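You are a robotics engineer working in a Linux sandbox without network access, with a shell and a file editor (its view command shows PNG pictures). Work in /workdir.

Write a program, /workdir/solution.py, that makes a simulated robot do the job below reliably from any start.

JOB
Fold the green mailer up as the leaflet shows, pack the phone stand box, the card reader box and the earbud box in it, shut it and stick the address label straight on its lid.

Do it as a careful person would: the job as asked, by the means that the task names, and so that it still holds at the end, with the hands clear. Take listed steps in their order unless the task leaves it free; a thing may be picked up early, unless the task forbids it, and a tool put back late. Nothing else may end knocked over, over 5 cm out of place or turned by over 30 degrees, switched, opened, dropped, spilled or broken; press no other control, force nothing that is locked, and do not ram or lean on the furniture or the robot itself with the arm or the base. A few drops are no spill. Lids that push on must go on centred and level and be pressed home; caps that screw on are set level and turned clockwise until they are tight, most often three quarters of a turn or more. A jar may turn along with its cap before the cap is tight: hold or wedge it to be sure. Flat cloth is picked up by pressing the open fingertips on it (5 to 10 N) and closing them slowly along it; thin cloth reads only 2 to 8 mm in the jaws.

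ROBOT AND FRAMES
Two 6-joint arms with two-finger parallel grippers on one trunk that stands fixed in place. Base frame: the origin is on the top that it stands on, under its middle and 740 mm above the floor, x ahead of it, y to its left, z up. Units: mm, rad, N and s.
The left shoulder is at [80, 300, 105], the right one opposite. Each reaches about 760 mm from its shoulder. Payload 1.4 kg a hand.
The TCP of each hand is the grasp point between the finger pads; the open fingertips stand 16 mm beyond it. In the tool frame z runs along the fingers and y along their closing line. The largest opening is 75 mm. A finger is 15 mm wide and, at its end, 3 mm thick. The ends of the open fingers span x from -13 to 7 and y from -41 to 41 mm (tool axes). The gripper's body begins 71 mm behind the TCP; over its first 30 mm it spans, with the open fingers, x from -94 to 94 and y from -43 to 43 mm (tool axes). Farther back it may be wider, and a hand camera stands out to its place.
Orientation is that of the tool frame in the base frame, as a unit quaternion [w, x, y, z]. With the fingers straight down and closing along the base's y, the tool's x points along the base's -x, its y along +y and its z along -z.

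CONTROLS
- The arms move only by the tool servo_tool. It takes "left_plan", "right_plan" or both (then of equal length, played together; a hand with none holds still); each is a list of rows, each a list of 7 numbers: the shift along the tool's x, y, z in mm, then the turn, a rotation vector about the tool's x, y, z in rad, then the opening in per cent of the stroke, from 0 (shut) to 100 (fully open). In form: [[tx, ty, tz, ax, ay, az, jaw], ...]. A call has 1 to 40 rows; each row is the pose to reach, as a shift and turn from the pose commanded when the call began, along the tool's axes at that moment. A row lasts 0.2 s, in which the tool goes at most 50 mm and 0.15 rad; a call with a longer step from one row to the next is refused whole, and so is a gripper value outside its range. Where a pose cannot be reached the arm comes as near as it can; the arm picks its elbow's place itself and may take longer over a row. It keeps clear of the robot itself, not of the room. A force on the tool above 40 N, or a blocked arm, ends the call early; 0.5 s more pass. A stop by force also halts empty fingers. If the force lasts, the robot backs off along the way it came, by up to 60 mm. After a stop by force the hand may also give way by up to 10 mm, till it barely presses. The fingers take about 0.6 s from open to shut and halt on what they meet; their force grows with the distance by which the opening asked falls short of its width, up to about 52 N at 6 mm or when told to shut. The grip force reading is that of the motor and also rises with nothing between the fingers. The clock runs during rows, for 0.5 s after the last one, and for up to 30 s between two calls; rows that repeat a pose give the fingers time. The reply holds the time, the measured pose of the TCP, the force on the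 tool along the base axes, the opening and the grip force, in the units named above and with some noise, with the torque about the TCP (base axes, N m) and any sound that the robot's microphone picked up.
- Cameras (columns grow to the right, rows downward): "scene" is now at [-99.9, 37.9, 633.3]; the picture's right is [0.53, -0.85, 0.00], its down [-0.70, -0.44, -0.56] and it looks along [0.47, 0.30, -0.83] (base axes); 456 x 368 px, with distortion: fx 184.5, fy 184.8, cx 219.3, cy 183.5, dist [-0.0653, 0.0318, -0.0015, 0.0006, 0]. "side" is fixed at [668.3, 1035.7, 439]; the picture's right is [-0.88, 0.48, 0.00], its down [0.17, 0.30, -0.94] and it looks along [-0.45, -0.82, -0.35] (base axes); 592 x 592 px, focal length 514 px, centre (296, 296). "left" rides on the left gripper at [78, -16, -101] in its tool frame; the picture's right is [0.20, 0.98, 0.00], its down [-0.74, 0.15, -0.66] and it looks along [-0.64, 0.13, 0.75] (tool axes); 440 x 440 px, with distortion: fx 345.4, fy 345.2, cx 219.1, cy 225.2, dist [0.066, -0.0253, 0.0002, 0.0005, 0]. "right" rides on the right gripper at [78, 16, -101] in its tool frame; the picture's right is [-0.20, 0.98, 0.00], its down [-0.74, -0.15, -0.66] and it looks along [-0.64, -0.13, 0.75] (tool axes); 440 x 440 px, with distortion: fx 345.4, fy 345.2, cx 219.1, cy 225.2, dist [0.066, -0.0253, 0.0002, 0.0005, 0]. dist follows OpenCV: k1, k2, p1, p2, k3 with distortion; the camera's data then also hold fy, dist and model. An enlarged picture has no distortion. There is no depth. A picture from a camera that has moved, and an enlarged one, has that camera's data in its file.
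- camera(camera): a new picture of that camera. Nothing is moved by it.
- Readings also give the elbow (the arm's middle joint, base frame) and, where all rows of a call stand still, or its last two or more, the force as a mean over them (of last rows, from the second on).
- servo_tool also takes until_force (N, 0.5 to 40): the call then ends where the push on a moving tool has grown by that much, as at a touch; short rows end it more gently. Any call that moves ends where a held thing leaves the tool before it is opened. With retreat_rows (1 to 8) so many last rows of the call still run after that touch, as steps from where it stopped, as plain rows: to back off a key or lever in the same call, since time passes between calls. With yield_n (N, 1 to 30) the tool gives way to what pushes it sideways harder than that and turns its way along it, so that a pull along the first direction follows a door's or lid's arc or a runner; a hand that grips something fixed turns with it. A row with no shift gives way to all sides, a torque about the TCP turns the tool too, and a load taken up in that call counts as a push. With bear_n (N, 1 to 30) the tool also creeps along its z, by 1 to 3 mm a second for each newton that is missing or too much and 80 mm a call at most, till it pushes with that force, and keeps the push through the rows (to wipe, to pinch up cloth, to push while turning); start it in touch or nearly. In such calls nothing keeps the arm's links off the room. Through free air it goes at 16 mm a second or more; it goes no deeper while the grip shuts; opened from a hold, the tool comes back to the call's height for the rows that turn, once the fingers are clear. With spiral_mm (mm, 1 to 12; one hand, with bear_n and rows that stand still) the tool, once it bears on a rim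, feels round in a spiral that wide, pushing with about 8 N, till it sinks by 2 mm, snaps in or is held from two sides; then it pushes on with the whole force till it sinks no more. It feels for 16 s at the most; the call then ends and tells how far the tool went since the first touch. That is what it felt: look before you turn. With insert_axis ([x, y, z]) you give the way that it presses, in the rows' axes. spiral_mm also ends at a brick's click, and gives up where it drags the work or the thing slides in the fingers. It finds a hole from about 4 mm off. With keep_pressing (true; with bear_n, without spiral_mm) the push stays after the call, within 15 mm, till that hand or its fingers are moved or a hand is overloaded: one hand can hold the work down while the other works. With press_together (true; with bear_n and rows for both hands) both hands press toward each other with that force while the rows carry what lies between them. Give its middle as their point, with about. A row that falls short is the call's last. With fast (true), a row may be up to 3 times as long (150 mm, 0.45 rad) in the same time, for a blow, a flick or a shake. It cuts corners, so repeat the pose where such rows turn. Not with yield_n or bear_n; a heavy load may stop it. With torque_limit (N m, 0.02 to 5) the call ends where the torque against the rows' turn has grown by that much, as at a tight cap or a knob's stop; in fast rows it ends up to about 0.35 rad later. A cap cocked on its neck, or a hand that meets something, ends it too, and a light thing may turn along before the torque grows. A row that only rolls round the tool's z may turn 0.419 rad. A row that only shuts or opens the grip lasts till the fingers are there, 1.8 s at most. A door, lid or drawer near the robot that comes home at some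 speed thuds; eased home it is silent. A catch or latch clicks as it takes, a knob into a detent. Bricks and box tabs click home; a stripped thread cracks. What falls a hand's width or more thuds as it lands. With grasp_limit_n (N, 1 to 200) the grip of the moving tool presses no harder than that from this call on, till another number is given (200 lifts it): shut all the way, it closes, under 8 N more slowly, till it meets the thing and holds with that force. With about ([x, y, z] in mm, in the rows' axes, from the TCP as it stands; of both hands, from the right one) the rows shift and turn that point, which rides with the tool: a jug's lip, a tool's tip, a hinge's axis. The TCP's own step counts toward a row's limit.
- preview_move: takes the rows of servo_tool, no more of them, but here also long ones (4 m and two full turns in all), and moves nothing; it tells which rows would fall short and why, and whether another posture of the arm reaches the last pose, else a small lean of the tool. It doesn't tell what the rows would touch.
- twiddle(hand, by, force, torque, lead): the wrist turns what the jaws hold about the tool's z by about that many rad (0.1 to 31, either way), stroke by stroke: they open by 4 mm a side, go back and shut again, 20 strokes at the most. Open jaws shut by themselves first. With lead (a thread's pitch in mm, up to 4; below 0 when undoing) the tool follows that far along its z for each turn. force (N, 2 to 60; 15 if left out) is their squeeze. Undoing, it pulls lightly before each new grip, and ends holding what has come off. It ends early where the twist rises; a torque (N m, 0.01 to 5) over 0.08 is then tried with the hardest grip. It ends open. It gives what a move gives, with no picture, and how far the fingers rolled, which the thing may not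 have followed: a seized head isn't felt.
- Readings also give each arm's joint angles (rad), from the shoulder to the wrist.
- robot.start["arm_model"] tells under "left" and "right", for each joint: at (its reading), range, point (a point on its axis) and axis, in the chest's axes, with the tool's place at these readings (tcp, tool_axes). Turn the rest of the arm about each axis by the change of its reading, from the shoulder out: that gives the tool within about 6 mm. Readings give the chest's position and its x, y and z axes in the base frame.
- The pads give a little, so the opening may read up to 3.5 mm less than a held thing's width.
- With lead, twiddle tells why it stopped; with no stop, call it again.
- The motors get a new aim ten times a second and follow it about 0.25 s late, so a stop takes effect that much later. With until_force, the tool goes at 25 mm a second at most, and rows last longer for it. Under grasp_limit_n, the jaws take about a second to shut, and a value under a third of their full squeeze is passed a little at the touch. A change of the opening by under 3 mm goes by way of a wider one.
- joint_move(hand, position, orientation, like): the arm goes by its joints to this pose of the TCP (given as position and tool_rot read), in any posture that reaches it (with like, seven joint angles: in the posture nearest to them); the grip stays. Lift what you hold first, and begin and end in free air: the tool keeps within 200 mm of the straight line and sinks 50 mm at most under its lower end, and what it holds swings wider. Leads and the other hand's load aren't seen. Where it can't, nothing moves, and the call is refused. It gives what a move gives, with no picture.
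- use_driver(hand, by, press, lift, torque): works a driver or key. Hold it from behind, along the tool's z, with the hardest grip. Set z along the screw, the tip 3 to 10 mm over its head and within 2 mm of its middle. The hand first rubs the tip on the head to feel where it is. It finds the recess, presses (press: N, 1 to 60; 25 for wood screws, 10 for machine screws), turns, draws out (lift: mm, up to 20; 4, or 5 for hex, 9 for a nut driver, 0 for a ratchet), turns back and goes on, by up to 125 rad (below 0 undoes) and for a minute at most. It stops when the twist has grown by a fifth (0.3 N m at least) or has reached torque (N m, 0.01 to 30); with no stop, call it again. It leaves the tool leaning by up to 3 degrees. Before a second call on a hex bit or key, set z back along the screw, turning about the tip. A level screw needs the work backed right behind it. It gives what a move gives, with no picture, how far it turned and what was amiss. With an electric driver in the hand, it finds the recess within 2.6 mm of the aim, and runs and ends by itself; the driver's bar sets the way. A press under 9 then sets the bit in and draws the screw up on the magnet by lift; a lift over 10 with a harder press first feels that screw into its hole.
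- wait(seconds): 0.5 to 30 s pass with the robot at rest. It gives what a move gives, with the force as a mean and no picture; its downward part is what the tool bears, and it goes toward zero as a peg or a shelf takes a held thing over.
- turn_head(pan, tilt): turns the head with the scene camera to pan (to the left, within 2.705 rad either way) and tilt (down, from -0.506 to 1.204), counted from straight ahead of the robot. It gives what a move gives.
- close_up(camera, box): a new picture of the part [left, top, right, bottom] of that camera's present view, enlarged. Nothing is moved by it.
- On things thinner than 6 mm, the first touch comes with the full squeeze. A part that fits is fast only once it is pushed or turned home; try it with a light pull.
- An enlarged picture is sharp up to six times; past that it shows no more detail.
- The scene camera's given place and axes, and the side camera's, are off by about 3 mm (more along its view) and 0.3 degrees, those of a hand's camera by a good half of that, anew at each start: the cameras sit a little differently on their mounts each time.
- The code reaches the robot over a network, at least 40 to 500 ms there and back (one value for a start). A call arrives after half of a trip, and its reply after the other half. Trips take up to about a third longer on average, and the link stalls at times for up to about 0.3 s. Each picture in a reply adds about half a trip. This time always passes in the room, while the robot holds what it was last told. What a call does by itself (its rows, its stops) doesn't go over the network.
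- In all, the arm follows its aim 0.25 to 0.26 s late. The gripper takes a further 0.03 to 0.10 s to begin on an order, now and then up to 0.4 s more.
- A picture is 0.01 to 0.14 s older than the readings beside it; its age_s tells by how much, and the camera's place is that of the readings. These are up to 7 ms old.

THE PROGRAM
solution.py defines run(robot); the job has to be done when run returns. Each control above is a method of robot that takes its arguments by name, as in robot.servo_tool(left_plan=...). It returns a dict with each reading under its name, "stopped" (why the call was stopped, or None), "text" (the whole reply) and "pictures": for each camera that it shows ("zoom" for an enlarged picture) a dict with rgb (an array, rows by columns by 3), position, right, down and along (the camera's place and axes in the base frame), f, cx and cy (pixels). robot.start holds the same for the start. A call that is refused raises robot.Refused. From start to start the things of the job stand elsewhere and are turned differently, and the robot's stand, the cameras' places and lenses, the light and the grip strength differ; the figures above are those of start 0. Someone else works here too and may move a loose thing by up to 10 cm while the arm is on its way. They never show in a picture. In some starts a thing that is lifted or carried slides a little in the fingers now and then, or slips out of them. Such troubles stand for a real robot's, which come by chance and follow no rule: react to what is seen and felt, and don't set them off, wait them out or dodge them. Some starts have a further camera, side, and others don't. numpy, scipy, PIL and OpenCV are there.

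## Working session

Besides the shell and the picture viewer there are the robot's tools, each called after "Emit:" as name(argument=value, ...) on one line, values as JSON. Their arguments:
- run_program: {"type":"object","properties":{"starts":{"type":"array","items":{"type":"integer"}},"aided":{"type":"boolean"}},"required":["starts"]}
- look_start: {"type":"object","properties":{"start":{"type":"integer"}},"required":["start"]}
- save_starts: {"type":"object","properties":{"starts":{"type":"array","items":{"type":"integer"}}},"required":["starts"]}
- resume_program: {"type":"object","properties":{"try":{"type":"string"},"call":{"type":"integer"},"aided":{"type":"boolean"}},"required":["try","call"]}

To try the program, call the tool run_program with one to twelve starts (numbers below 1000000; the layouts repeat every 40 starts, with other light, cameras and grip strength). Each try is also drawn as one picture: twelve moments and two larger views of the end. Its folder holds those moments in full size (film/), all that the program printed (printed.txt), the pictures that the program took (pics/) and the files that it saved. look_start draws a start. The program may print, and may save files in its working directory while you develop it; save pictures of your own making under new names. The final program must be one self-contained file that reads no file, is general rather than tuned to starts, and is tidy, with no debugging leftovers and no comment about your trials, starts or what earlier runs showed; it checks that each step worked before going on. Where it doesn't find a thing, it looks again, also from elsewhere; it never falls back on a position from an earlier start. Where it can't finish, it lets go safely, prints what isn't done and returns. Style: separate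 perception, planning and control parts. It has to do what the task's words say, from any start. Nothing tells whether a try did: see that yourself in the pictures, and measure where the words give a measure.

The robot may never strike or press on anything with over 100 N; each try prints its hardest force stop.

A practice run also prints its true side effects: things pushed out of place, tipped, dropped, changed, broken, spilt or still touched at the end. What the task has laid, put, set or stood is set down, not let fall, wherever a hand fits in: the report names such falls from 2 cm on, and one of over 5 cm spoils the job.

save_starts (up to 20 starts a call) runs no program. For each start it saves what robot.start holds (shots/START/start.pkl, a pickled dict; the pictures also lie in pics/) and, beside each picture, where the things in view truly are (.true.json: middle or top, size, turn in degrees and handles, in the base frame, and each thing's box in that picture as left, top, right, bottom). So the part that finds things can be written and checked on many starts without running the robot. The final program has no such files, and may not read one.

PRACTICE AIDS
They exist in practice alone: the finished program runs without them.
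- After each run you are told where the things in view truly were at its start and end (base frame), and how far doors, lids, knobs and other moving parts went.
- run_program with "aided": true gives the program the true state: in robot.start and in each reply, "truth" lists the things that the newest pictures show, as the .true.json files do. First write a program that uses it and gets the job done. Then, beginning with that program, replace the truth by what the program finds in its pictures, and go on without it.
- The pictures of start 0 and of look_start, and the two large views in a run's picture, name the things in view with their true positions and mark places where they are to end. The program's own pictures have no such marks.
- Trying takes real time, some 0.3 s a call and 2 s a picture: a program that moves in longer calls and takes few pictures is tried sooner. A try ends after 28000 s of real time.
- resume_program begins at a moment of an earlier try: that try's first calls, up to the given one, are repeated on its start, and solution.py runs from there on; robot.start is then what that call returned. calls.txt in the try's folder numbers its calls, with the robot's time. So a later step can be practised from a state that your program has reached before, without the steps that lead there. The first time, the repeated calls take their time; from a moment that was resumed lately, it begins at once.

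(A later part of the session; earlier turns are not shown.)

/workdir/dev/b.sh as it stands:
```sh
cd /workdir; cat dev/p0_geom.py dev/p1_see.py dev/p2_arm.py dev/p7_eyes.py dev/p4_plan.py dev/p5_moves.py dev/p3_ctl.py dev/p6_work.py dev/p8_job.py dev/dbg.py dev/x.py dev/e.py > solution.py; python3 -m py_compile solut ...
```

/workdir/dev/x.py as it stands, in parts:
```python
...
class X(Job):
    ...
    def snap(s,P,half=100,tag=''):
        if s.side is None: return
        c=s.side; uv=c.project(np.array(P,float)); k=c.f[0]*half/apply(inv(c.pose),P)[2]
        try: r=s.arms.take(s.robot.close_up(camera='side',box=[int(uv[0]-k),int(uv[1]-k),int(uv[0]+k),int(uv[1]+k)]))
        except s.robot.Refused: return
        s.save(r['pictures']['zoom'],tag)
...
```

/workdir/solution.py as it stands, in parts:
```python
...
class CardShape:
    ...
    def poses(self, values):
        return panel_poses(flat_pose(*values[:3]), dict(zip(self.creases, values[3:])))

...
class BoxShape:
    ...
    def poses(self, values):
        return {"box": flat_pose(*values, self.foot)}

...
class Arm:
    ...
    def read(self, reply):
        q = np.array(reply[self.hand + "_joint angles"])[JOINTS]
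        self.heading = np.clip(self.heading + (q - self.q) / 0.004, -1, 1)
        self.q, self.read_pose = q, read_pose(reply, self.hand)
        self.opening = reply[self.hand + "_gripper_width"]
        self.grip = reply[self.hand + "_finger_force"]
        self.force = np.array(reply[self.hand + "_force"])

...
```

```bash
cd /workdir; cat dev/x.py; cat dev/p3_ctl.py
```

```text
# ---- dev experiment helper (aided)
import os
TN={'front':'front wall','back':'back wall','lid':'lid','tuck':'tuck flap'}
for t_,s_ in (('+','right'),('-','left')):
    for a_,b_ in (('front ear','front ear'),('back ear','back ear'),('outer','outer wall'),('top','wall top'),('inner','inner wall'),('wing','lid wing')): TN[a_+t_]=s_+' '+b_
class Proxy:
    clicks=0
    def __init__(s,robot): s.r=robot; s.n=0; s.start=robot.start; s.Refused=robot.Refused; s.tr={}; s.last=[]; s.t=0; s.note(robot.start)
    def note(s,r):
        T=r.get('truth') or []; s.truth=T; s.t=r.get('time_s',s.t)
        for t in T: s.tr[t['name'].replace('green mailer ','')]=t
        s.last=[t['name'].replace('green mailer ','') for t in T]
        if r.get('stopped'): print('  STOP',r['stopped'][:70])
        for l in r.get('text','').splitlines():
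            if 'heard' in l or 'sound' in l.lower() or 'click' in l: print('  SOUND',l[:100]); s.clicks+='click' in l
    def __getattr__(s,k):
        def f(**a): s.n+=1; r=getattr(s.r,k)(**a); s.note(r); return r
        return f
def ang(a): return ' '.join('%s=%.0f'%(k.replace('ront ear','e').replace('ack ear','e'),v) for k,v in a.items() if abs(v)>1.5)
class XE(Eyes):
    TRUE=True; LOG=False
    def truth_angles(s): R=s.robot; return {n:R.tr[t]['now'] for n,t in TN.items() if t in R.last}
    def track(s,view,worked=()):
        R=s.robot; ta=s.truth_angles(); before=copy.deepcopy(s.belief)
        if 'TW' in globals():
            M=TW.body('floor'); s.expect(TW.angles(),0.7,place=flat_pose(*M[:2,3],yaw_of(M))@shift(TW.P.get('off',(0,0,0)))); s.belief.blur('mailer',[.3,.3,.003],slice(3)); return True
        t=time.time(); ok=Eyes.track(s,view,worked); met=s.belief.met; o=''; A=s.angles
        if 'green mailer' in R.last:
            m=R.tr['green mailer']; o='err %s %.1f t%.0f'%(np.round(s.place[:2,3]-m['centre'][:2]).astype(int),wrap(np.degrees(yaw_of(s.place))-m['yaw'],90),m.get('tilt',0))
        off={n:a for n,a in ta.items() if abs(A[n]-a)>6 and n[:3]!='top'}
        s.k=getattr(s,'k',0)+1; s.off={**{n:a for n,a in getattr(s,'off',{}).items() if n not in ta},**off}
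        print('   see%d'%s.k,view.source,ok,'%d/%d'%(met.sum(),len(met)),o,'%.1fs'%(time.time()-t),*['%s=%.0f~%.0f(%.0f)'%(n.replace(' ear','e'),A[n],s.doubt(n),a) for n,a in off.items()])
        v=copy.copy(view); v.eye=None; v.known={}; v.smooth=v.shares=None
        dump((v,before['mailer'],before.spread('mailer'),s.belief['mailer'],ta,ok,R.truth),'v%03d.pkl'%s.k)
        return ok
def fix(c):
    for d in (c.room.things,c.room.fixtures):
        for v in d.values(): Solid.__init__(v,v.pose,v.outline,v.low,v.high)
    c.room.__dict__.setdefault('filled',0); c.room.caution=0; c.failures=0; return c
def adapt(c):
    c.arms.__dict__.setdefault('clicks',0)
    c.__dict__.setdefault('loose',['label',*ITEMS]); c.__dict__.setdefault('holding',None); c.__dict__.setdefault('done',[]); c.__dict__.setdefault('home',None); c.snapping=False; B=c.eyes.belief; B.__dict__.setdefault('met',np.zeros(0,bool)); B.__dict__.setdefault('sought',np.zeros(0,int))
    if 'slide' in c.done: c.done+=['settle']
class X(Job):
    @staticmethod
    def get(robot,verbose=1):
        P=Proxy(robot)
        if 'arm_model' in robot.start and robot.start.get('time_s',0)<2:
            c=X.__new__(X); A=Arms(P); Hands.__init__(c,A,XE(A)); c.loose=['label',*ITEMS]; c.done=[]; c.home=None; c.snapping=False; c.n=0; c.side=View(robot.start['pictures']['side']) if 'side' in robot.start['pictures'] else None
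        else:
            t0=robot.start['time_s']; print('t0',t0)
            for f in sorted(glob.glob('/workdir/runs/*/ck_*.pkl'),key=lambda f:(abs(float(f.split('_')[-1][:-4])-t0)//3,-int(f.split('/')[3][:3])))[:12]:
                c,P.n,P.tr=undump(f); e=max(np.abs(c.arms[h].q-np.array(robot.start[h+'_joint angles'])[JOINTS]).max() for h in HANDS)
                if e<.02: break
            else: raise Exception('no checkpoint')
            print('resumed',f); adapt(c)
        if 'TW' in globals():
            M=TW.body('floor'); c.eyes.belief.put('mailer',np.r_[M[:2,3],yaw_of(M),np.zeros(len(CARD_SHAPE.creases))],np.full(3+len(CARD_SHAPE.creases),.01)); c.expect(TW.angles(),.7)
            for h in HANDS: c.eyes.belief.put(h,0*Kinematics.SPREAD,Kinematics.SPREAD*.01)
            for n in TW.loose:
                if n in ITEMS and np.linalg.norm(TW.body(n)[:2,3]-M[:2,3])<30: c.room.filled=54; c.loose.remove(n)
                elif n in ITEMS: B=TW.body(n); c.eyes.belief.put(n,[*B[:2,3],yaw_of(B)],[1,1,.01])
            c.eyes.recall(c.eyes.belief); c.refresh(); X.look_round=X.look; c.first=os.environ['FROM']; c.side=None
        fix(c)
        c.robot=c.arms.robot=c.eyes.robot=P; c.verbose=verbose; c.room.__dict__.setdefault('filled',0); c.__dict__.setdefault('loose',['label',*ITEMS]); c.__dict__.setdefault('holding',None); return c
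    def do(s,tag,f,*a,tries=4,go_on=False):
        if getattr(s,'first',None) in (tag,None): s.first=None
        if tag in s.done or s.first: return
        try: s.attempt(f,*a,tries=tries)
        except Trouble:
            if not go_on: raise
            print('FAILED',tag)
        s.done.append(tag); s.obs(tag); P=s.robot; s.arms.wait(0.5)
        s.robot=s.arms.robot=s.eyes.robot=None
        dump((s,P.n,P.tr),'ck_%s_%.1f.pkl'%(tag.replace(' ','_'),P.t)); s.robot=s.arms.robot=s.eyes.robot=P
        M=s.room.place; print('DONE',tag,'call',P.n,'t=%.0f'%P.t,np.round(M[:2,3]),'%.0f'%np.degrees(yaw_of(M)),ang(s.angles))
    def look(s,*h,**k):
        Job.look(s,*h,**k); bad={n:a for n,a in getattr(s.eyes,'off',{}).items() if abs(s.angles[n]-a)>14}; s.eyes.off={}
        if bad and s.FIX: print('FIX',{n:'%.0f>%.0f'%(s.angles[n],a) for n,a in bad.items()}); s.expect(bad,2)
    FIX=True
    def way(s,hand,start,goal,openings,solids,balls,load=None):
        w=Job.way(s,hand,start,goal,openings,solids,balls,load)
        if not w:
            kin=s.arms[hand].kin; f=lambda q,o:'%.0f/%.0f'%(clearance(arm_balls(kin,q[None],o),solids)[0],robot_clearance(kin,arm_balls(kin,q[None],o),balls)[0])
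            print('   noway',hand,np.round(np.degrees(start)),f(start,openings[0]),np.round(np.degrees(goal)),f(goal,openings[1]))
            s.nw=getattr(s,'nw',0)+1; dump((hand,kin,start,goal,openings,solids,balls,load),'noway%d.pkl'%s.nw)
        return w
    def obs(s,tag):
        if 'TW' in globals(): return
        if tag[:4] in ('roll','wing','earb','tb','ti','labe'):
            P=apply(s.room.place,(0,0,60)); s.snap(P,150,tag); v=s.eyes.head_view(P,150); s.save({'rgb':v.rgb},'head'+tag); print('  TRUE',ang(s.eyes.truth_angles()))
    def tell(s,name):
        t=s.robot.tr.get({'label':'address label'}.get(name,name)); b=s.eyes.belief[name] if name in s.eyes.belief else None
        print('  ',name,'believed',None if b is None else np.round(b*[1,1,57.3]),'true',t and (np.round(t['centre']),t.get('yaw'),t.get('tilt')))
    def locate(s,name,*a): s.tell(name); Job.locate(s,name,*a); s.tell(name)
    def snap(s,P,half=100,tag=''):
        if s.side is None: return
        c=s.side; uv=c.project(np.array(P,float)); k=c.f[0]*half/apply(inv(c.pose),P)[2]
        try: r=s.arms.take(s.robot.close_up(camera='side',box=[int(uv[0]-k),int(uv[1]-k),int(uv[0]+k),int(uv[1]+k)]))
        except s.robot.Refused: return
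        s.save(r['pictures']['zoom'],tag)
    def cam(s,cam,tag=''): s.save(s.arms.take(s.robot.camera(camera=cam))['pictures'][cam],tag)
    def save(s,p,tag):
        s.n+=1; cv2.imwrite('s%02d_%s.png'%(s.n,tag.replace(' ','_')),(255*(p['rgb'][:,:,::-1]/255.)**0.7).astype(np.uint8))
    def trace(s,h,st,effort,lag):
        if not s.verbose: return
        if st.tag=='feel': print('  feel %.1f'%lag); return
        if s.snapping: s.snap(s.arms[h].tip,s.snapping,st.tag or '')
        A=s.arms; R=s.robot; a=A[h]; B=inv(s.room.place); now={n:R.tr[t]['now'] for n,t in TN.items() if t in R.last and (abs(R.tr[t]['now']-s.angles.get(n,0))>2.5 or abs(st.angles.get(n,0)-s.angles.get(n,0))>2.5)}
        m=R.tr.get('green mailer'); err=apply(B@a.pose,st.spot)-apply(st.pose,st.spot)
        print(' ',st.tag or '',np.round(apply(B@a.pose,st.spot)).astype(int),'e',np.round(err).astype(int),'f%.0f l%.1f'%(effort,lag),'w%.1f g%.0f'%(a.opening,a.grip),np.round(B[:3,:3]@a.force).astype(int),'M%s y%.0f t%.0f'%(np.round(apply(B,m['centre'])[:2]).astype(int),wrap(m['yaw']-np.degrees(yaw_of(s.room.place)),90),m.get('tilt',0)) if 'green mailer' in R.last else '',ang(now))
    def planned(s,plan):
        plan=Job.planned(s,plan)
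        f=lambda T:'b%.0f d%.0f'%(bearing_of(T[:3,2]),np.degrees(np.arcsin(-T[2,2])))
        if s.verbose and isinstance(plan,Plan): print('PLAN',plan.hand,'%.1f'%plan.cost,f(plan.stations[0].pose),'->',f(plan.stations[-1].pose),'hold '+str(np.round(apply(plan.holder[-2].pose,(0,0,TIP))[:2]))+f(plan.holder[-2].pose) if plan.holder else '')
        return plan

import sys,traceback
def run(robot):
    out=sys.stdout; sys.stdout=open('log.txt','w',1)
    try: main(robot)
    except Exception as e: traceback.print_exc(limit=-3,file=sys.stdout); print(repr(e)[:100],file=out)
    finally: sys.stdout=out


# ----------------------------------------------------------------------------
# Control, part 1: moving the arms
# ----------------------------------------------------------------------------

LAG = np.array([0.7, 3.0, 1.5, 10, 9.5, 8]) * 1e-3  # by how much friction keeps each turning joint behind its aim
NO_FORCE = np.zeros(3)


class Trouble(Exception):
    """A step did not work."""


def read_pose(reply, hand):
    w, x, y, z = reply[hand + "_tool_rot"]
    return pose(Rotation.from_quat([x, y, z, w]).as_matrix(), reply[hand + "_position"])


class Goal:
    """A true tool pose, a jaw opening, and the force that a spot of the tool is to exert there. None keeps what was."""

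    def __init__(self, pose=None, opening=None, force=NO_FORCE, spot=(0, 0, TIP)):
        self.pose, self.opening, self.force, self.spot = pose, opening, force, spot


class Arm:
    """What is known of one arm: its readings, and the aim that it was last given."""

    def __init__(self, hand, start):
        self.hand = hand
        self.kin = Kinematics(start["arm_model"][hand], np.array(start["chest position"]))
        self.heading = np.zeros(6)
        self.q = self.kin.rest.copy()
        self.read(start)
        self.aim_here()
        self.jaw = min(self.opening, FULL)
        self.mount = inv(self.read_pose) @ View(start["pictures"][hand]).pose

    def read(self, reply):
        q = np.array(reply[self.hand + "_joint angles"])[JOINTS]
        self.heading = np.clip(self.heading + (q - self.q) / 0.004, -1, 1)
        self.q, self.read_pose = q, read_pose(reply, self.hand)
        self.opening = reply[self.hand + "_gripper_width"]
        self.grip = reply[self.hand + "_finger_force"]
        self.force = np.array(reply[self.hand + "_force"])

    def aim_here(self):
        self.q_aim, self.sent = self.q.copy(), self.read_pose
        self.trim, self.drive, self.give = np.zeros((3, 6))

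    def regain(self):
        """In free air: where the tool rests far from its aim, the robot's own aim is not the one on record."""
        meant = self.kin.as_read(self.q_aim)
        if np.dot(gap(meant, self.read_pose), (1, 100)) > 22:
            print("   REGAIN", self.hand, np.round(gap(meant, self.read_pose), 3))
            self.sent = self.read_pose @ inv(meant) @ self.sent
            return True
        return False

    @property
    def true_q(self):
        return self.q + self.kin.departure(self.q, self.heading)

    @property
    def pose(self):
        """Where the tool truly is."""
        return self.kin.forward(self.true_q)

    @property
    def aim(self):
        return self.kin.true_pose(self.q_aim)

    @property
    def tip(self):
        return apply(self.pose, (0, 0, TIP))

    def camera(self, q, heading, errors):
        """Where the hand's camera is at some readings, if the arm errs so."""
        tool = self.kin.frame_for(errors) @ self.kin.as_read(q + self.kin.departure(q, heading, errors))
        return tool @ self.mount @ pose(rot(errors[27:30]), errors[24:27])

    def softness(self, spot):
        """The matrix that turns a force at a spot of the tool into the mm that it gives."""
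        levers = self.kin.levers(self.q, spot)
        return levers.T @ (levers / STIFFNESS[:, None]) / 1000


class Arms:
    """Moves both arms along paths of true tool poses."""

    def __init__(self, robot):
        self.robot = robot
        self.arm = {hand: Arm(hand, robot.start) for hand in HANDS}
        self.reply, self.clicks = robot.start, 0

    def __getitem__(self, hand):
        return self.arm[hand]

    def take(self, reply):
        self.reply = reply
        self.clicks += "click" in reply.get("text", "")
        if "left_position" in reply:
            for arm in self.arm.values():
                arm.read(reply)
        return reply

    def wait(self, seconds):
        self.take(self.robot.wait(seconds=seconds))

    def move(self, paths, step=30.0, turn=0.12, hold=0, **options):
        """Runs paths {hand: [Goal, ...]} side by side in straight pieces. Returns None, or why the move ended early."""
        stops = {}
        for hand, path in paths.items():
            arm = self.arm[hand]
            stops[hand] = [(arm.aim, arm.give, arm.jaw)]
            for goal in path:
                T, _, jaw = stops[hand][-1]
                T = T if goal.pose is None else goal.pose
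                give = arm.kin.yielding(arm.kin.inverse(T), goal.force, goal.spot)
                stops[hand].append((T, give, jaw if goal.opening is None else goal.opening))
        rows = {hand: [] for hand in paths}
        for i in range(1, max(len(s) for s in stops.values())):
            ends = {hand: (s[min(i, len(s)) - 1], s[min(i, len(s) - 1)]) for hand, s in stops.items()}
            gaps = [gap(a[0], b[0]) for a, b in ends.values()]
            count = max(1, *(int(np.ceil(max(d / step, a / turn) - 1e-3)) for d, a in gaps))
            for hand, (a, b) in ends.items():
                for t in np.arange(1, count + 1) / count:
                    q = self.arm[hand].kin.inverse(blend(a[0], b[0], t))
                    rows[hand].append((q, a[1] + (b[1] - a[1]) * t, a[2] + (b[2] - a[2]) * t))
        return self.play({hand: r + r[-1:] * hold for hand, r in rows.items()}, **options)

    def play(self, rows, holding=False, **options):
        """Runs rows {hand: [(joint readings, the joints' give, opening), ...]} of equal length.

        Where a thing leaves the fingers, they go on unless they are to keep holding it."""
        for _ in range(1000):
            rows = self.within_limits(rows)
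            why = self.send({hand: each[:40] for hand, each in rows.items()}, **options)
            done = 40
            if why:
                if "left the tool" not in why or (holding and min(self.arm[hand].opening for hand in rows) < 0.8):
                    return why
                done = int(re.search(r"row (\d+)", why)[1])
                for hand, each in rows.items():
                    self.arm[hand].jaw = each[min(done, len(each)) - 1][2]
                done = max(min(done, len(each) - 1), 1)
            rows = {hand: each[done:] for hand, each in rows.items()}
            if not any(rows.values()):
                break
        return None

    def send(self, rows, **options):
        plans, last = {}, {}
        for hand, each in rows.items():
            arm, plans[hand + "_plan"] = self.arm[hand], []
            for q, give, jaw in each:
                arm.drive = np.clip(arm.drive + (q - arm.q_aim) / 0.003, -1, 1)
                arm.trim = arm.trim * np.exp(-np.abs(q - arm.q_aim).max())
                arm.q_aim, arm.give, arm.jaw = q, give, jaw
                last[hand] = arm.kin.as_read(np.clip(q + give + arm.trim + LAG * arm.drive, arm.kin.low + 0.025, arm.kin.high - 0.025))
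                D = inv(arm.sent) @ last[hand]
                plans[hand + "_plan"].append([*map(float, D[:3, 3]), *map(float, rotvec(D[:3, :3])), float(np.clip(100 * jaw / FULL, 0, 100))])
        reply = self.take(self.robot.servo_tool(**plans, **options))
        short = [line for line in reply["text"].splitlines() if "out of reach" in line or "short by" in line]
        for hand, arm in self.arm.items():
            arm.sent = last.get(hand, arm.sent)
            if reply["stopped"] or any(line.startswith(hand) for line in short):
                arm.aim_here()
        return reply["stopped"] or (short[0] if short else None)

    def within_limits(self, rows):
        """The same rows, with more put in wherever a step would be too long."""
        def fill(a, b):
            share = 0
            for hand in rows:
                ends = np.array([a[hand][0] + a[hand][1], b[hand][0] + b[hand][1]])
                distance, angle = gap(*self.arm[hand].kin.forward(ends))
                share = max(share, distance / 38, angle / 0.105, np.abs(ends[0] - ends[1]).max() / 0.2)
            if share <= 1:
                return [b]
            count = int(np.ceil(share))
            parts = [{h: tuple(u + (v - u) * i / count for u, v in zip(a[h], b[h])) for h in rows} for i in range(count + 1)]
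            return [row for pair in zip(parts, parts[1:]) for row in fill(*pair)]

        done = [{hand: (self.arm[hand].q_aim, self.arm[hand].give, self.arm[hand].jaw) for hand in rows}]
        for row in zip(*rows.values()):
            done += fill(done[-1], dict(zip(rows, row)))
        return {hand: [row[hand] for row in done[1:]] for hand in rows}

    def settle(self, hands, tries=3, tolerance=0.8):
        """Trims the aims in free air until the tools stand where they are wanted."""
        for _ in range(tries):
            off = [self.arm[h] for h in hands if np.linalg.norm(self.arm[h].tip - apply(self.arm[h].aim, (0, 0, TIP))) > tolerance]
            if not off:
                break
            for arm in off:
                arm.trim = np.clip(arm.trim + 0.7 * (arm.q_aim - arm.q), -0.03, 0.03)
            self.play({arm.hand: [(arm.q_aim, arm.give, arm.jaw)] * 2 for arm in off})
```

```bash
cd /workdir; cat dev/p4_plan.py
```

```text
# ----------------------------------------------------------------------------
# Planning, part 1: what is in the way. Things are prisms, the robot is balls.
# ----------------------------------------------------------------------------

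FAR = 25.0  # clearances are not told apart beyond this
PILE = flat_pose(7, 0, np.pi / 2, CARD)  # where the boxes are piled in the mailer


class Solid:
    """A convex outline drawn out along the z of a pose."""

    def __init__(self, T, outline, low, high):
        self.pose, self.outline, self.low, self.high = T, np.asarray(outline, float), low, high
        self.back = inv(T).astype(np.float32)
        self.normals = (FAN.T @ self.back[:2, :3]).astype(np.float32)
        self.extents = ((self.outline - self.back[:2, 3]) @ FAN).max(0).astype(np.float32)[:, None]
        self.middle = apply(T, [*self.outline.mean(0), (low + high) / 2])
        self.radius = np.hypot(np.linalg.norm(self.outline - self.outline.mean(0), axis=1).max(), (high - low) / 2)

    @property
    def corners(self):
        return apply(self.pose, [(*xy, z) for xy in self.outline for z in (self.low, self.high)])

    def clearance(self, centres, radii):
        """Which balls come near, and how near."""
        rise = np.abs(centres @ self.back[2, :3] + (self.back[2, 3] - (self.low + self.high) / 2)) - (self.high - self.low) / 2
        near = np.flatnonzero(rise - radii < FAR)
        rise = rise[near]
        aside = (self.normals @ centres[near].T - self.extents).max(0)
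        return near, np.where((rise > 0) & (aside > 0), np.hypot(rise, aside), np.maximum(rise, aside)) - radii[near]


def rectangle(length, width):
    return np.array([(1, 1), (-1, 1), (-1, -1), (1, -1)]) * [length / 2, width / 2]


class Box(Solid):
    """A box of a length, width and height that stands on the plane of its pose."""

    def __init__(self, T, size):
        super().__init__(T, rectangle(*size[:2]), 0, size[2])
        self.size = size


def card_solids(place, angles):
    return {name: Solid(T, PANELS[name].outline, 0, CARD) for name, T in panel_poses(place, angles).items()}


def card_balls(place, angles):
    """Rows of centre and radius that cover the mailer roughly."""
    solids = card_solids(place, angles).values()
    return np.array([(*(solid.middle + (corner - solid.middle) * t), 22) for solid in solids for corner in solid.corners[::2] for t in (0.3, 0.65, 1)])


def hand_balls():
    """Rows of x, y, z in the tool frame with the jaws shut, radius, and the side of the finger that carries the ball."""
    balls = []
    for side in (1, -1):
        corners = finger_points(0, side).reshape(len(FINGER), 4, 3)
        for z in (TIP, 8, 0, -8, -16, -24, -33, -42, -51):
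            section = np.array([[np.interp(-z, -FINGER[:, 0], corners[:, i, k]) for k in range(3)] for i in range(4)])
            points = section if z > -10 else [*section, section[[0, 2]].mean(0), section[[1, 3]].mean(0)]
            balls += [(*p, 0, side) for p in points]
        balls += [(x, side * 13, -58, 14, side) for x in (-82, -57, -31, -5)]
    balls += [(x, y, -68, 14, 0) for x in (-85, -57, -31, -5) for y in (-31, 0, 31)]
    balls += [(-44, 0, z, 34, 0) for z in (-100, -130, -160)] + [(-82, 0, -88, 22, 0)]
    return np.array(balls, float)


HAND = hand_balls()
ARM_RADII = np.array([20, 7, 7, 7, 7, 35, 35, 32, 36, 34, 34, 34, 34, 38, 46, 38, 38, 38, 40])
TIP_RANGE = np.r_[TIP - HAND[:, 2], np.full(len(ARM_RADII), 120.0)]
# Balls are blown up the more, the farther they are from the fingertips, for the doubt in their place.
RADII = (np.r_[HAND[:, 3], ARM_RADII] + np.clip(TIP_RANGE / 25, 0, 4)).astype(np.float32)
IS_TIP = TIP_RANGE < 10
IS_FINGER = np.r_[HAND[:, 4] != 0, np.zeros(len(ARM_RADII), bool)] & (TIP_RANGE < 62)
COARSE = np.flatnonzero((RADII > 6) | (TIP_RANGE == 0) | (TIP_RANGE == 24) | (TIP_RANGE == 49))
POLE = np.array([(0, 0, 20, 48), (0, 0, 65, 38)] + [(-155 * t, 0, 100 + 430 * t, 24) for t in np.linspace(0, 1, 16)]
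                + [(-160, 0, 570, 25), (-150, 0, 630, 75)], float)


def arm_balls(kin, q, opening):
    """Centres of the balls of hand and arm, for true joint angles."""
    T, places, turns = kin.chain(q)
    local = HAND[:, :3] + np.outer(HAND[:, 4], EY) * opening / 2
    camera = np.array([84, -17 * kin.side, -108])
    local = np.vstack([local, camera, np.linspace((56, -13 * kin.side, -109), (2, -5 * kin.side, -110), 4)])
    hand = local @ np.swapaxes(T[..., :3, :3], -1, -2) + T[..., None, :3, 3]
    shoulder, elbow, wrist, centre = (places[..., i, :] for i in range(1, 5))
    under = -kin.side * turns[..., 4, :]
    fore = (wrist - elbow) / np.hypot(kin.FORE, kin.CRANK)
    crank = elbow + 58 * np.cross(fore, turns[..., 2, :]) + 25 * fore
    links = [centre - 55 * under, centre - 85 * under, (wrist + centre) / 2 - 35 * under, wrist]
    links += [wrist + (crank - wrist) * t for t in (0.2, 0.4, 0.6, 0.8, 1.0)] + [elbow]
    links += [elbow + (shoulder - elbow) * t for t in (0.25, 0.5, 0.75, 1.0)]
    return np.concatenate([hand, np.stack(links, -2)], -2).astype(np.float32)


def coarse(centres):
    """Rows of centre and radius that stand for an arm, in one pose or many, as an obstacle."""
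    centres = centres[..., COARSE, :]
    return np.c_[centres.reshape(-1, 3), np.broadcast_to(np.maximum(RADII[COARSE], 10), centres.shape[:-1]).ravel()]


def distance_to_balls(points, balls):
    """How far each point lies from the nearest of some balls."""
    power = np.c_[-2 * balls[:, :3], (balls[:, :3] ** 2).sum(1) - (balls[:, 3] + 20) ** 2].T
    parts = np.array_split(np.c_[points, np.ones(len(points), np.float32)], 1 + len(points) * len(balls) // 200000)
    nearest = balls[np.concatenate([(part @ power).argmin(1) for part in parts])]
    return np.linalg.norm(points - nearest[:, :3], axis=1) - nearest[:, 3]


def thinned(balls):
    """The same balls without those that nearly coincide with others."""
    return balls[np.unique(np.round(balls / [7, 7, 7, 2]), axis=0, return_index=True)[1]]


def clearance(centres, solids, touch=(), grip=()):
    """The least clearance of each of some arm poses from the table and some solids.

    The fingertips may touch what is named in `touch`, the whole fingers what is named in `grip`."""
    count = len(centres)
    flat, radii = centres.reshape(-1, 3), np.tile(RADII, count)
    least = np.minimum(flat[:, 2] - radii, FAR)
    if "table" in touch:
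        least[np.tile(IS_TIP, count)] = FAR
    low, high = centres.min(0).min(0) - 60, centres.max(0).max(0) + 60
    for name, solid in solids.items():
        if np.linalg.norm(np.clip(solid.middle, low, high) - solid.middle) < solid.radius:
            near, free = solid.clearance(flat, radii)
            if name in touch or name in grip:
                free[(IS_FINGER if name in grip else IS_TIP)[near % len(RADII)]] = FAR
            least[near] = np.minimum(least[near], free)
    return least.reshape(count, -1).min(1)


def ball_clearance(centres, balls):
    """The least clearance of each of some arm poses from some lists of balls."""
    free = distance_to_balls(centres[:, COARSE].reshape(-1, 3), np.vstack(balls).astype(np.float32))
    return (free.reshape(len(centres), -1) - np.maximum(RADII[COARSE], 10)).min(1)


def load_clearance(T, load, solids, balls=()):
    """The least clearance of some points of the tool frame, in each of some tool poses."""
    points = (load @ np.swapaxes(T[:, :3, :3], 1, 2) + T[:, None, :3, 3]).reshape(-1, 3).astype(np.float32)
    balls = np.vstack([POLE, *balls])
    least = np.minimum(points[:, 2], (np.linalg.norm(points[:, None] - balls[:, :3], axis=2) - balls[:, 3]).min(1))
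    for solid in solids.values():
        near, free = solid.clearance(points, np.zeros(len(points)))
        least[near] = np.minimum(least[near], free)
    return np.minimum(least.reshape(len(T), -1).min(1), FAR)


def foot_plate(kin):
    return np.float32([(kin.base[0] + 5, kin.base[1] + y, 20) for y in np.linspace(-130, 130, 7)])


def robot_clearance(kin, centres, balls=()):
    """How far each arm pose keeps from the pole and some balls, and its hand from its own foot plate and upper arm."""
    mine = COARSE[COARSE < len(HAND) + 7]
    plate = foot_plate(kin)
    column = np.concatenate([centres[:, -4:], np.broadcast_to(plate, (len(centres), *plate.shape))], 1)
    distance = np.linalg.norm(centres[:, mine, None] - column[:, None], axis=-1) - np.float32([48, 48, 48, 68] + [50] * len(plate))
    return np.minimum((distance.min(2) - RADII[mine]).min(1), ball_clearance(centres, [POLE, *balls]))


# ----------------------------------------------------------------------------
# Planning, part 2: choosing tool poses and ways through free air
# ----------------------------------------------------------------------------

def tool_axes(bearing, dip, roll=0.0):
    """Tool axes for fingers that point along a bearing and dip under the level, all in degrees.

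    With no roll the camera is uppermost and the jaws close levelly; at 90 they close in the upright plane."""
    a, b, c = (np.radians(v)[..., None] for v in np.broadcast_arrays(*map(np.float64, (bearing, dip, roll))))
    ahead = np.cos(a) * EX + np.sin(a) * EY
    z, up = np.cos(b) * ahead - np.sin(b) * EZ, np.sin(b) * ahead + np.cos(b) * EZ
    x = np.cos(c) * up + np.sin(c) * np.cross(z, up)
    return np.stack([x, np.cross(z, x), z], -1).reshape(-1, 3, 3)


def grid(*values):
    return [v.ravel() for v in np.meshgrid(*values, indexing="ij")]


def all_axes(dips):
    """Tool axes spread evenly over all bearings and rolls."""
    bearings = [np.linspace(0, 360, max(1, int(26 * np.cos(np.radians(dip)))), endpoint=False) for dip in dips]
    return np.vstack([tool_axes(*grid(b, dip, np.arange(0, 360, 18))) for b, dip in zip(bearings, dips)])


ANY_AXES = all_axes((90, 77, 64, 51, 38, 25, 12))


def poses_at(axes_, point, spot):
    """The tool poses with these axes that put a spot of the tool at a point."""
    T = np.zeros((len(axes_), 4, 4))
    T[:, :3, :3], T[:, 3, 3] = axes_, 1
    T[:, :3, 3] = point - (axes_ @ np.asarray(spot, float)[..., None])[..., 0]
    return T


def tip_corners(opening, side):
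    """Corners of one fingertip, or with side 0 of both."""
    return np.vstack([finger_points(opening, s)[0] for s in ((side,) if side else (1, -1))])


def touching(axes_, point, push, opening=0.0, side=0):
    """The tool poses in which a fingertip, pushing along a direction, just meets a face at a point."""
    corners = tip_corners(opening, side)
    lead = ((push @ axes_) @ (corners - corners.mean(0)).T).max(1)
    return poses_at(axes_, point - lead[:, None] * push, corners.mean(0))


class Station:
    """One stop of a move: the tool poses to choose from, in the mailer's frame, and what holds there."""

    def __init__(self, poses, opening, angles, touch=(), grip=(), push=None, spot=(0, 0, TIP), bias=0.0, tag=None, keep=False, press=0.0):
        self.poses, self.opening, self.angles = poses, opening, angles
        self.touch, self.grip, self.push, self.spot, self.tag = touch, grip, push, np.array(spot, float), tag
        self.bias = np.broadcast_to(bias, len(poses))
        self.keep = keep  # the choice made at the station before holds here too
        self.place = None  # where the mailer lies by then, if it is moved
        self.things = {}  # the things that have been moved by then
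        self.press = press  # how hard the fingertips are pressed down
        self.swing = 1.2  # how far a joint may turn on the way here
        self.pose = None

    def like(self, poses, **changes):
        other = Station(poses, self.opening, self.angles, self.touch, self.grip, None, self.spot, keep=True)
        other.__dict__.update(changes)
        return other


class Room:
    """The arms' models, the mailer's place and the other things, as a plan sees them."""

    def __init__(self, kins, place, things):
        self.kins, self.place, self.things = kins, place, things
        self.table, self.fixtures = np.float32(rectangle(2000, 2000)), {}
        self.filled = 0.0  # how high the boxes are piled in the mailer
        self.caution = 0.0  # how much more room the arms leave the robot

    def solids(self, angles, place=None):
        place = self.place if place is None else place
        pile = {"pile": Box(place @ PILE, (100, 55, self.filled))} if self.filled else {}
        return {**self.fixtures, **self.things, **pile, **card_solids(place, angles)}

    def at(self, place):
        """The same room with the mailer lying elsewhere."""
        room = copy.copy(self)
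        room.place = place
        return room

    def without(self, *names):
        room = copy.copy(self)
        room.things = {name: thing for name, thing in self.things.items() if name not in names}
        return room

    def inland(self, point):
        """How far a point lies within the table's edge."""
        return cv2.pointPolygonTest(self.table, (float(point[0]), float(point[1])), True)

    def card_clearance(self, place, angles):
        """How far the mailer keeps from tipping off the table and from the other things, and its raised parts from the robot."""
        fixed = np.vstack([POLE, [(*kin.base[:2], z, r) for kin in self.kins.values() for z, r in ((45, 50), (105, 68))]])
        loose = [np.linspace(thing.corners, np.roll(thing.corners, 2, 0), 5).reshape(-1, 3) for thing in self.things.values()]
        loose = np.vstack([np.zeros((0, 3)), *loose, *[np.maximum(points * [1, 1, 0.5], points * [1, 1, 0]) for points in loose]])
        points = blank_points(place, angles)
        least = min(self.inland(apply(place, (-20, 0, 0))) - 40, FAR, *(
            solid.clearance(points, np.zeros(len(points)))[1].min(initial=FAR) for solid in self.fixtures.values()))
        for solid in card_solids(place, angles).values():
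            balls = np.vstack([np.c_[loose, np.zeros(len(loose))], fixed[:len(fixed) * (solid.corners[:, 2].max() > 12)]])
            least = solid.clearance(balls[:, :3], balls[:, 3])[1].min(initial=least)
        return least

    def standing_room(self, angles, box):
        """How far a box on the table keeps from the robot's feet and all other things."""
        rim = np.linspace(box.corners[::2], np.roll(box.corners[::2], 1, 0), 6).reshape(-1, 3) + EZ
        feet = np.vstack([POLE[:1], *[[(*xyz, 42) for xyz in foot_plate(kin)] for kin in self.kins.values()]])
        least = (np.linalg.norm(rim[:, None, :2] - feet[:, :2], axis=2) - feet[:, 3]).min()
        for solid in self.solids(angles).values():
            least = solid.clearance(rim, np.zeros(len(rim)))[1].min(initial=least)
        return min(least, self.inland(box.middle) - 40)

    def place_at(self, station):
        return self.place if station.place is None else station.place

    def rate(self, hand, station, which, balls=()):
        """The cost of some of a station's poses, endless where they cannot be taken, and their joint angles."""
        kin, T = self.kins[hand], self.place_at(station) @ station.poses[which]
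        q, slack = kin.solve(T)[0], kin.slack(T)
        cost = np.full(len(T), np.inf)
        ok = np.flatnonzero((slack > 0.04) & (np.abs(q[:, 4] - np.pi / 2) < 1.35) & np.isfinite(station.bias[which]))
        if len(ok):
            centres = arm_balls(kin, q[ok], station.opening)
            free = clearance(centres, {**self.solids(station.angles, station.place), **station.things}, station.touch, station.grip)
            ok, centres, free = ok[free > 0], centres[free > 0], free[free > 0]
        if len(ok):
            if station.press:
                centres = arm_balls(kin, q[ok] + kin.yielding(q[ok], -station.press * EZ, station.spot), station.opening)
            apart = robot_clearance(kin, centres, balls) - self.caution
            cost[ok] = np.where(apart > 0, 3 * np.exp(-free / 5) + 3 * np.exp(-np.abs(apart) / 9), np.inf)
            cost[ok] += 2 * np.exp(-slack[ok] / 0.08) + station.bias[which][ok]
        return cost, q

    def chain(self, hand, stations, balls=(), turn=0.42):
        """Picks one pose at each station so that the tool turns little between them. Returns the cost."""
        trail, which, total, q = [], None, None, None
        for before, station in zip([None] + stations, stations):
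            if before is None:
                which, origin = np.arange(len(station.poses)), None
                total, q = self.rate(hand, station, which, balls)
            elif station.keep:
                cost, q_now = self.rate(hand, station, which, balls)
                origin, total, q = np.arange(len(which)), total + np.where(np.abs(q_now - q).max(1) < station.swing, cost, np.inf), q_now
            else:
                a, b = before.poses[which, :3, :3].reshape(-1, 9), station.poses[:, :3, :3].reshape(-1, 9)
                apart = np.sqrt(np.maximum(3 - a @ b.T, 0))
                which = np.flatnonzero(apart.min(0) < turn)
                cost, q_now = self.rate(hand, station, which, balls)
                which, cost, q_now = (v[np.isfinite(cost)] for v in (which, cost, q_now))
                apart = apart[:, which]
                jump = np.abs(q[:, None, 3:] - q_now[None, :, 3:]).max(2)
                ways = np.where((apart < turn) & (jump < 0.8), total[:, None] + 6 * apart ** 2 + 2 * jump ** 2, np.inf)
                origin, total, q = ways.argmin(0), ways.min(0) + cost, q_now
            best = np.argsort(total)[:250]
            best = best[np.isfinite(total[best])]
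            if not len(best):
                self.stuck, self.trail = len(trail), trail
                return np.inf
            which, total, q = which[best], total[best], q[best]
            trail.append((which, None if origin is None else origin[best]))
        at = 0
        for station, (which, origin) in zip(stations[::-1], trail[::-1]):
            station.pose = station.poses[which[at]]
            at = None if origin is None else origin[at]
        return total[0] / len(stations)

    def sweep(self, hand, stations):
        """The balls that an arm passes through at its chosen poses."""
        kin = self.kins[hand]
        return thinned(np.vstack([coarse(arm_balls(kin, kin.solve(self.place_at(s) @ s.pose)[0], s.opening)) for s in stations]))


def best_first(start, options, remaining, budget):
    """The steps that lead from a place on the table to one where nothing remains to be gone, or None.

    options(place) gives the cost, the end and the maker of each step; only so many makers are asked."""
    order, seen = itertools.count(), set()
    queue = [(0, next(order), 0, start, [], None)]
    while queue and budget:
        _, _, spent, place, steps, make = heapq.heappop(queue)
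        cell = (*np.round(place[:2, 3] / 20), round(yaw_of(place) / 0.12))
        if cell in seen and remaining(place) > 0:
            continue
        if make:
            steps, budget = steps + [make()], budget - 1
            if steps[-1] is None:
                continue
        if remaining(place) <= 0:
            return steps
        seen.add(cell)
        for cost, end, make in options(place):
            heapq.heappush(queue, (spent + cost + 2 * remaining(end), next(order), spent + cost, end, steps, make))
    return None


def route(kin, start, goal, openings, solids, balls, rng, caution, load=None):
    """True joint angles and jaw openings to pass through from start to goal in free air, or None.

    A tree of free ways grows from either end till the two meet. The load is points of what the hand carries, in the tool frame."""
    swings, ends = np.array([450, 450, 400, 300, 220, 130]), np.array([start, goal])

    def free(q, opening):
        centres = arm_balls(kin, q, opening)
        least = np.minimum(clearance(centres, solids), robot_clearance(kin, centres, balls) - 6 - caution)
        return least if load is None else np.minimum(least, load_clearance(kin.forward(q), load, solids, balls))

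    def advance(a, b, jaws):
        """The free part of the straight way between two postures, and whether that is all of it."""
        q = np.linspace(a, b, 2 + int(np.abs(a - b) @ swings / 22))
        wanted = np.minimum((at_ends - 1.5 + np.abs(q[:, None] - ends) @ swings / 30).min(1), 13)
        for first in range(0, len(q), 20):
            part = slice(first, first + 20)
            blocked = np.any([free(q[part], jaw) < wanted[part] for jaw in set(jaws)], 0)
            if blocked.any():
                return q[:first + blocked.argmax()], False
        return q, True

    def aim(end, count):
        """A posture to grow towards: at first one that is drawn back or raised, later any."""
        q = trees[end][rng.integers(len(trees[end])) * (count > 5)][0]
        if count < 6 or rng.random() < 0.4:
            T = kin.forward(q)
            way = (60 * EZ - 30 * T[:3, 2], -70 * T[:3, 2], 150 * EZ)[count // 2] if count < 6 else rng.normal(40 * EZ, 70)
            q = kin.solve(shift(way) @ T)[0]
        else:
            q = q + (ends[1 - end] - q) * rng.random() + rng.normal((0, -0.25, 0, 0, 0, 0), (0.5, 0.4, 0.5, 0.6, 0.6, 0.7))
        return np.clip(q, np.maximum(kin.low + 0.06, [-9, -9, -9, -9, 0.22, -9]), np.minimum(kin.high - 0.06, [9, 9, 9, 9, 2.92, 9]))

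    def nearest(tree, q):
        return tree[np.argmin([np.linalg.norm((node[0] - q) * swings) for node in tree])]

    def branch(node):
        return [node] + branch(node[2]) if node else []

    at_ends = np.array([free(ends[[end]], openings[end])[0] for end in (0, 1)])
    trees = [[(ends[end], openings[end], None)] for end in (0, 1)]
    way = [trees[0][0], trees[1][0]] if advance(start, goal, openings)[1] else None
    for count in range(700 * (way is None)):
        end = count % 2
        target = aim(end, count)
        parent = nearest(trees[end], target)
        q, whole = advance(parent[0], target, [openings[end]])
        if whole or len(q) > 4:
            trees[end].append((q[-1 if whole else -2], openings[end], parent))
            pair = [trees[end][-1], nearest(trees[1 - end], trees[end][-1][0])]
            q, whole = advance(pair[1][0], pair[0][0], openings)
            if whole:
                way = branch(pair[end])[::-1] + branch(pair[1 - end])
                break
            if len(q) > 4:
                trees[1 - end].append((q[-2], openings[1 - end], pair[1]))
    stops, at = [], 0
    while way and at < len(way) - 1:
        at = next(i for i in range(len(way) - 1, at, -1) if i == at + 1 or advance(way[at][0], way[i][0], (way[at][1], way[i][1]))[1])
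        stops.append(way[at][:2])
    return stops or None
```

```bash
cd /workdir; python3 - <<'E'
import re
p='dev/x.py'; s=open(p).read()
s=s.replace("        if s.snapping: s.snap(","        if st.pose is None: st.pose=st.poses[0]\n        if s.snapping: s.snap(")
open(p,'w').write(s)
E
sh dev/b.sh; python3 -c "import ast;ast.parse(open('solution.py').read())"; grep -n "def roll_side" -A48 dev/p5_moves.py
```

```text
256:def roll_side(angles, tag):
257-    """One fingertip rolls the inner wall over and down while the other comes to back the outer wall.
258-
259-    The hand leans along the wall, so that in the end its palm can press the fold down between the fingers."""
260-    name, s = "inner" + tag, SIDES[tag]
261-    lean, x = grid(np.radians((48, 50)), (-24, -30))
262-    walls = (name, "top" + tag, "outer" + tag, "front ear" + tag, "back ear" + tag)
263-    first = angles.get("outer" + tag, 0), angles.get("top" + tag, 0) + angles.get(name, 0)
264-
265-    def at(outer, roll, tilt, short=0.0, **more):
266-        shape = side_at(angles, tag, outer, roll)
267-        tilt = np.radians(tilt)
268-        across = s * np.cos(tilt) * EY - np.sin(tilt) * EZ
269-        point, push = face(name, shape, (0, s * np.interp(roll, (52, 100, 135), (201, 207, 210))))
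270-        back, back_push = face("outer" + tag, shape, (0, s * 150))
271-        opening = min(FULL, (back - point) @ back_push / (across @ back_push) + np.interp(roll, (60, 125, 180), (14, 3, 0)))
272-        turned = np.array([rot(across * s * a) @ axes(np.cross(across, s * EX), y=-s * across) for a in lean])
273-        corners = finger_points(opening, s)[0]
274-        poses = touching(turned, point - short * push, push, opening, s)
275-        return Station(moved(poses, np.outer(x, EX)), opening, shape, touch=walls, grip=walls[:5 if roll > 115 else 0 if short else 1],
276-                       push=None if short else push, spot=corners.mean(0), **more)
277-
278-    start = np.clip(112 - sum(first), 30, 60)
279-    stations = [at(*first, start, short=16, bias=-lean, tag="near")]
280-    for share, outer, roll in ((0, *first), (0.3, 78, 24), (0.6, 90, 48), (0.8, 90, 76), (1, 90, 100)):
281-        stations.append(at(max(outer, first[0]), max(roll, first[1]), start + (26 - start) * share, keep=True))
282-    stations += [at(90, roll, tilt, keep=True) for roll, tilt in ((118, 20), (135, 14), (150, 8), (165, 3))]
283-    last = at(90, 179, 0, keep=True, tag="squeeze")
284-    return stations + [last, at(90, 179, -9, keep=True, tag="rocked"), last.like(last.poses, opening=32.0, tag="open"), last.like(moved(last.poses, 46 * EZ + 15 * EX), opening=32.0, tag="off")]
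285-
286-
287-def transfer(angles, size, source, targets, rise):
288-    """Takes a box across its width from one pose to one of some others, over which it comes down by a shift, all in the mailer's frame."""
289-    turn, lean, target = grid(np.arange(4) if size[0] < 60 else (0, 2), np.radians(np.arange(-45, 46, 9)), np.arange(len(targets)))
290-    grips = poses_at(np.array([rot(EZ * t * np.pi / 2) @ rot(EY * a) @ axes(-EZ, y=EY) for t, a in zip(turn, lean)]),
291-                     np.outer(4 + 6 * np.abs(lean), EZ), (1, 0, TIP))
292-    taken, put = source @ grips, np.array(targets)[target] @ grips
293-    wide, snug = min(size[1] + 22, FULL), size[1] + 9
294-    return [Station(moved(taken, 45 * EZ), wide, angles, bias=5 * lean ** 2 + target * 0.02, tag="above")] + [
295-        Station(poses, opening, angles, touch=("table",), grip=("pile",), keep=True, tag=tag) for poses, opening, tag in (
296-            (taken, wide, "take"), (moved(taken, 40 * EZ), size[1], "lifted"), (moved(put, rise), size[1], "over"),
297-            (moved(put, 14 * EZ), size[1], "near"), (put, snug, "put"), (moved(put, rise), snug, "off"))]
298-
299-
300-HOLD_AXES = all_axes((90, 77, 64, 51, 40))[::2]
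301-
302-
303-def drag(room, angles, name, by):
304-    """Draws a box over the table by a shift, with the shut fingertips on its top."""
```

Emit:
resume_program(try="058_start25", call=501, aided=true)

```text
start 25: the program ran to its end; ended at 1205 s after 102 calls; force stops 4, the hardest at 44 N; side effects: order left inner is still touched; picture: runs/081_start25/film.png
truly, at the start (base frame, mm): green mailer middle [312.0, 292.0, 2.0], turned 55.0 degrees; phone stand box middle [265.0, -29.0, 9.0], turned -42.0 degrees; green mailer inside top [309.0, 295.0, 3.0], turned 55.0 degrees; card reader box middle [85.0, 73.0, 9.0], turned 162.0 degrees; earbud box middle [311.0, -148.0, 10.0], turned -135.0 degrees; address label middle [118.0, 618.0, 75.0], turned 120.0 degrees; green mailer front wall middle [389.0, 239.0, 2.0], turned to 0.0 degrees (shut 90.0, open 0.0); green mailer right front ear middle [461.0, 344.0, 2.0], turned to -0.0 degrees (shut 90.0, open 0.0); green mailer right outer wall middle [390.0, 404.0, 2.0], turned to 0.0 degrees (shut 90.0, open 0.0); green mailer right wall top middle [411.0, 433.0, 2.0], turned to 0.0 degrees (shut 90.0, open 0.0); green mailer right inner wall middle [431.0, 462.0, 2.0], turned to 0.0 degrees (shut 90.0, open 0.0); green mailer back wall middle [235.0, 346.0, 2.0], turned to -0.0 degrees (shut 90.0, open 0.0); green mailer right back ear middle [309.0, 450.0, 2.0], turned to 0.0 degrees (shut 90.0, open 0.0); green mailer left front ear middle [316.0, 135.0, 2.0], turned to -0.0 degrees (shut 90.0, open 0.0); green mailer left outer wall middle [235.0, 181.0, 2.0], turned to 0.0 degrees (shut 90.0, open 0.0); green mailer left wall top middle [214.0, 151.0, 2.0], turned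 to 0.0 degrees (shut 90.0, open 0.0)
truly, at the end (base frame, mm): green mailer middle [305.0, -32.0, 2.0], turned -70.0 degrees; phone stand box middle [273.0, 644.0, 9.0], turned 44.0 degrees; green mailer inside top [309.0, -30.0, 3.0], turned -70.0 degrees; card reader box middle [277.0, -325.0, 9.0], turned 179.0 degrees; earbud box middle [369.0, 717.0, 10.0], turned -45.0 degrees; address label middle [118.0, 618.0, 75.0], turned 120.0 degrees; green mailer left inner wall middle [270.0, 66.0, 69.0], turned to 72.4 degrees (shut 90.0, open 0.0); green mailer left wall top middle [259.0, 96.0, 61.0], turned to 39.9 degrees (shut 90.0, open 0.0); green mailer left outer wall middle [264.0, 81.0, 30.0], turned to 58.9 degrees (shut 90.0, open 0.0); green mailer left front ear middle [237.0, 51.0, 35.0], turned to 87.8 degrees (shut 90.0, open 0.0); green mailer left back ear middle [309.0, 77.0, 38.0], turned to 89.0 degrees (shut 90.0, open 0.0); green mailer right front ear middle [306.0, -154.0, 34.0], turned to 56.1 degrees (shut 90.0, open 0.0); green mailer left lid wing middle [349.0, 108.0, 124.0], turned to -1.4 degrees (shut 90.0, open 0.0); green mailer right inner wall middle [367.0, -204.0, 45.0], turned to 61.5 degrees (shut 90.0, open 0.0); green mailer right outer wall middle [351.0, -159.0, 7.0], turned to 10.4 degrees (shut 90.0, open 0.0); green mailer front wall middle [245.0, -53.0, 34.0], turned to 86.0 degrees (shut 90.0, open 0.0)
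truly, parts that move: green mailer front wall turns from 90 (shut) to 0 (open) degrees: 0 at the start, 0 to 89.8 on the way, 86 at the end; green mailer right front ear turns from 90 (shut) to 0 (open) degrees: -0 at the start, -0 to 56.9 on the way, 56.1 at the end; green mailer right outer wall turns from 90 (shut) to 0 (open) degrees: 0 at the start, 0 to 11.8 on the way, 10.4 at the end; green mailer right wall top turns from 90 (shut) to 0 (open) degrees: 0 at the start, 0 to 2.2 on the way, 2.1 at the end; green mailer right inner wall turns from 90 (shut) to 0 (open) degrees: 0 at the start, 0 to 62 on the way, 61.5 at the end; green mailer back wall turns from 90 (shut) to 0 (open) degrees: -0 at the start, -0 to 61.9 on the way, 61.9 at the end; green mailer right back ear turns from 90 (shut) to 0 (open) degrees: 0 at the start, 0 to 137 on the way, 81.2 at the end; green mailer left front ear turns from 90 (shut) to 0 (open) degrees: -0 at the start, -0 to 90.4 on the way, 87.8 at the end
Trouble('the tabs did not click')
```

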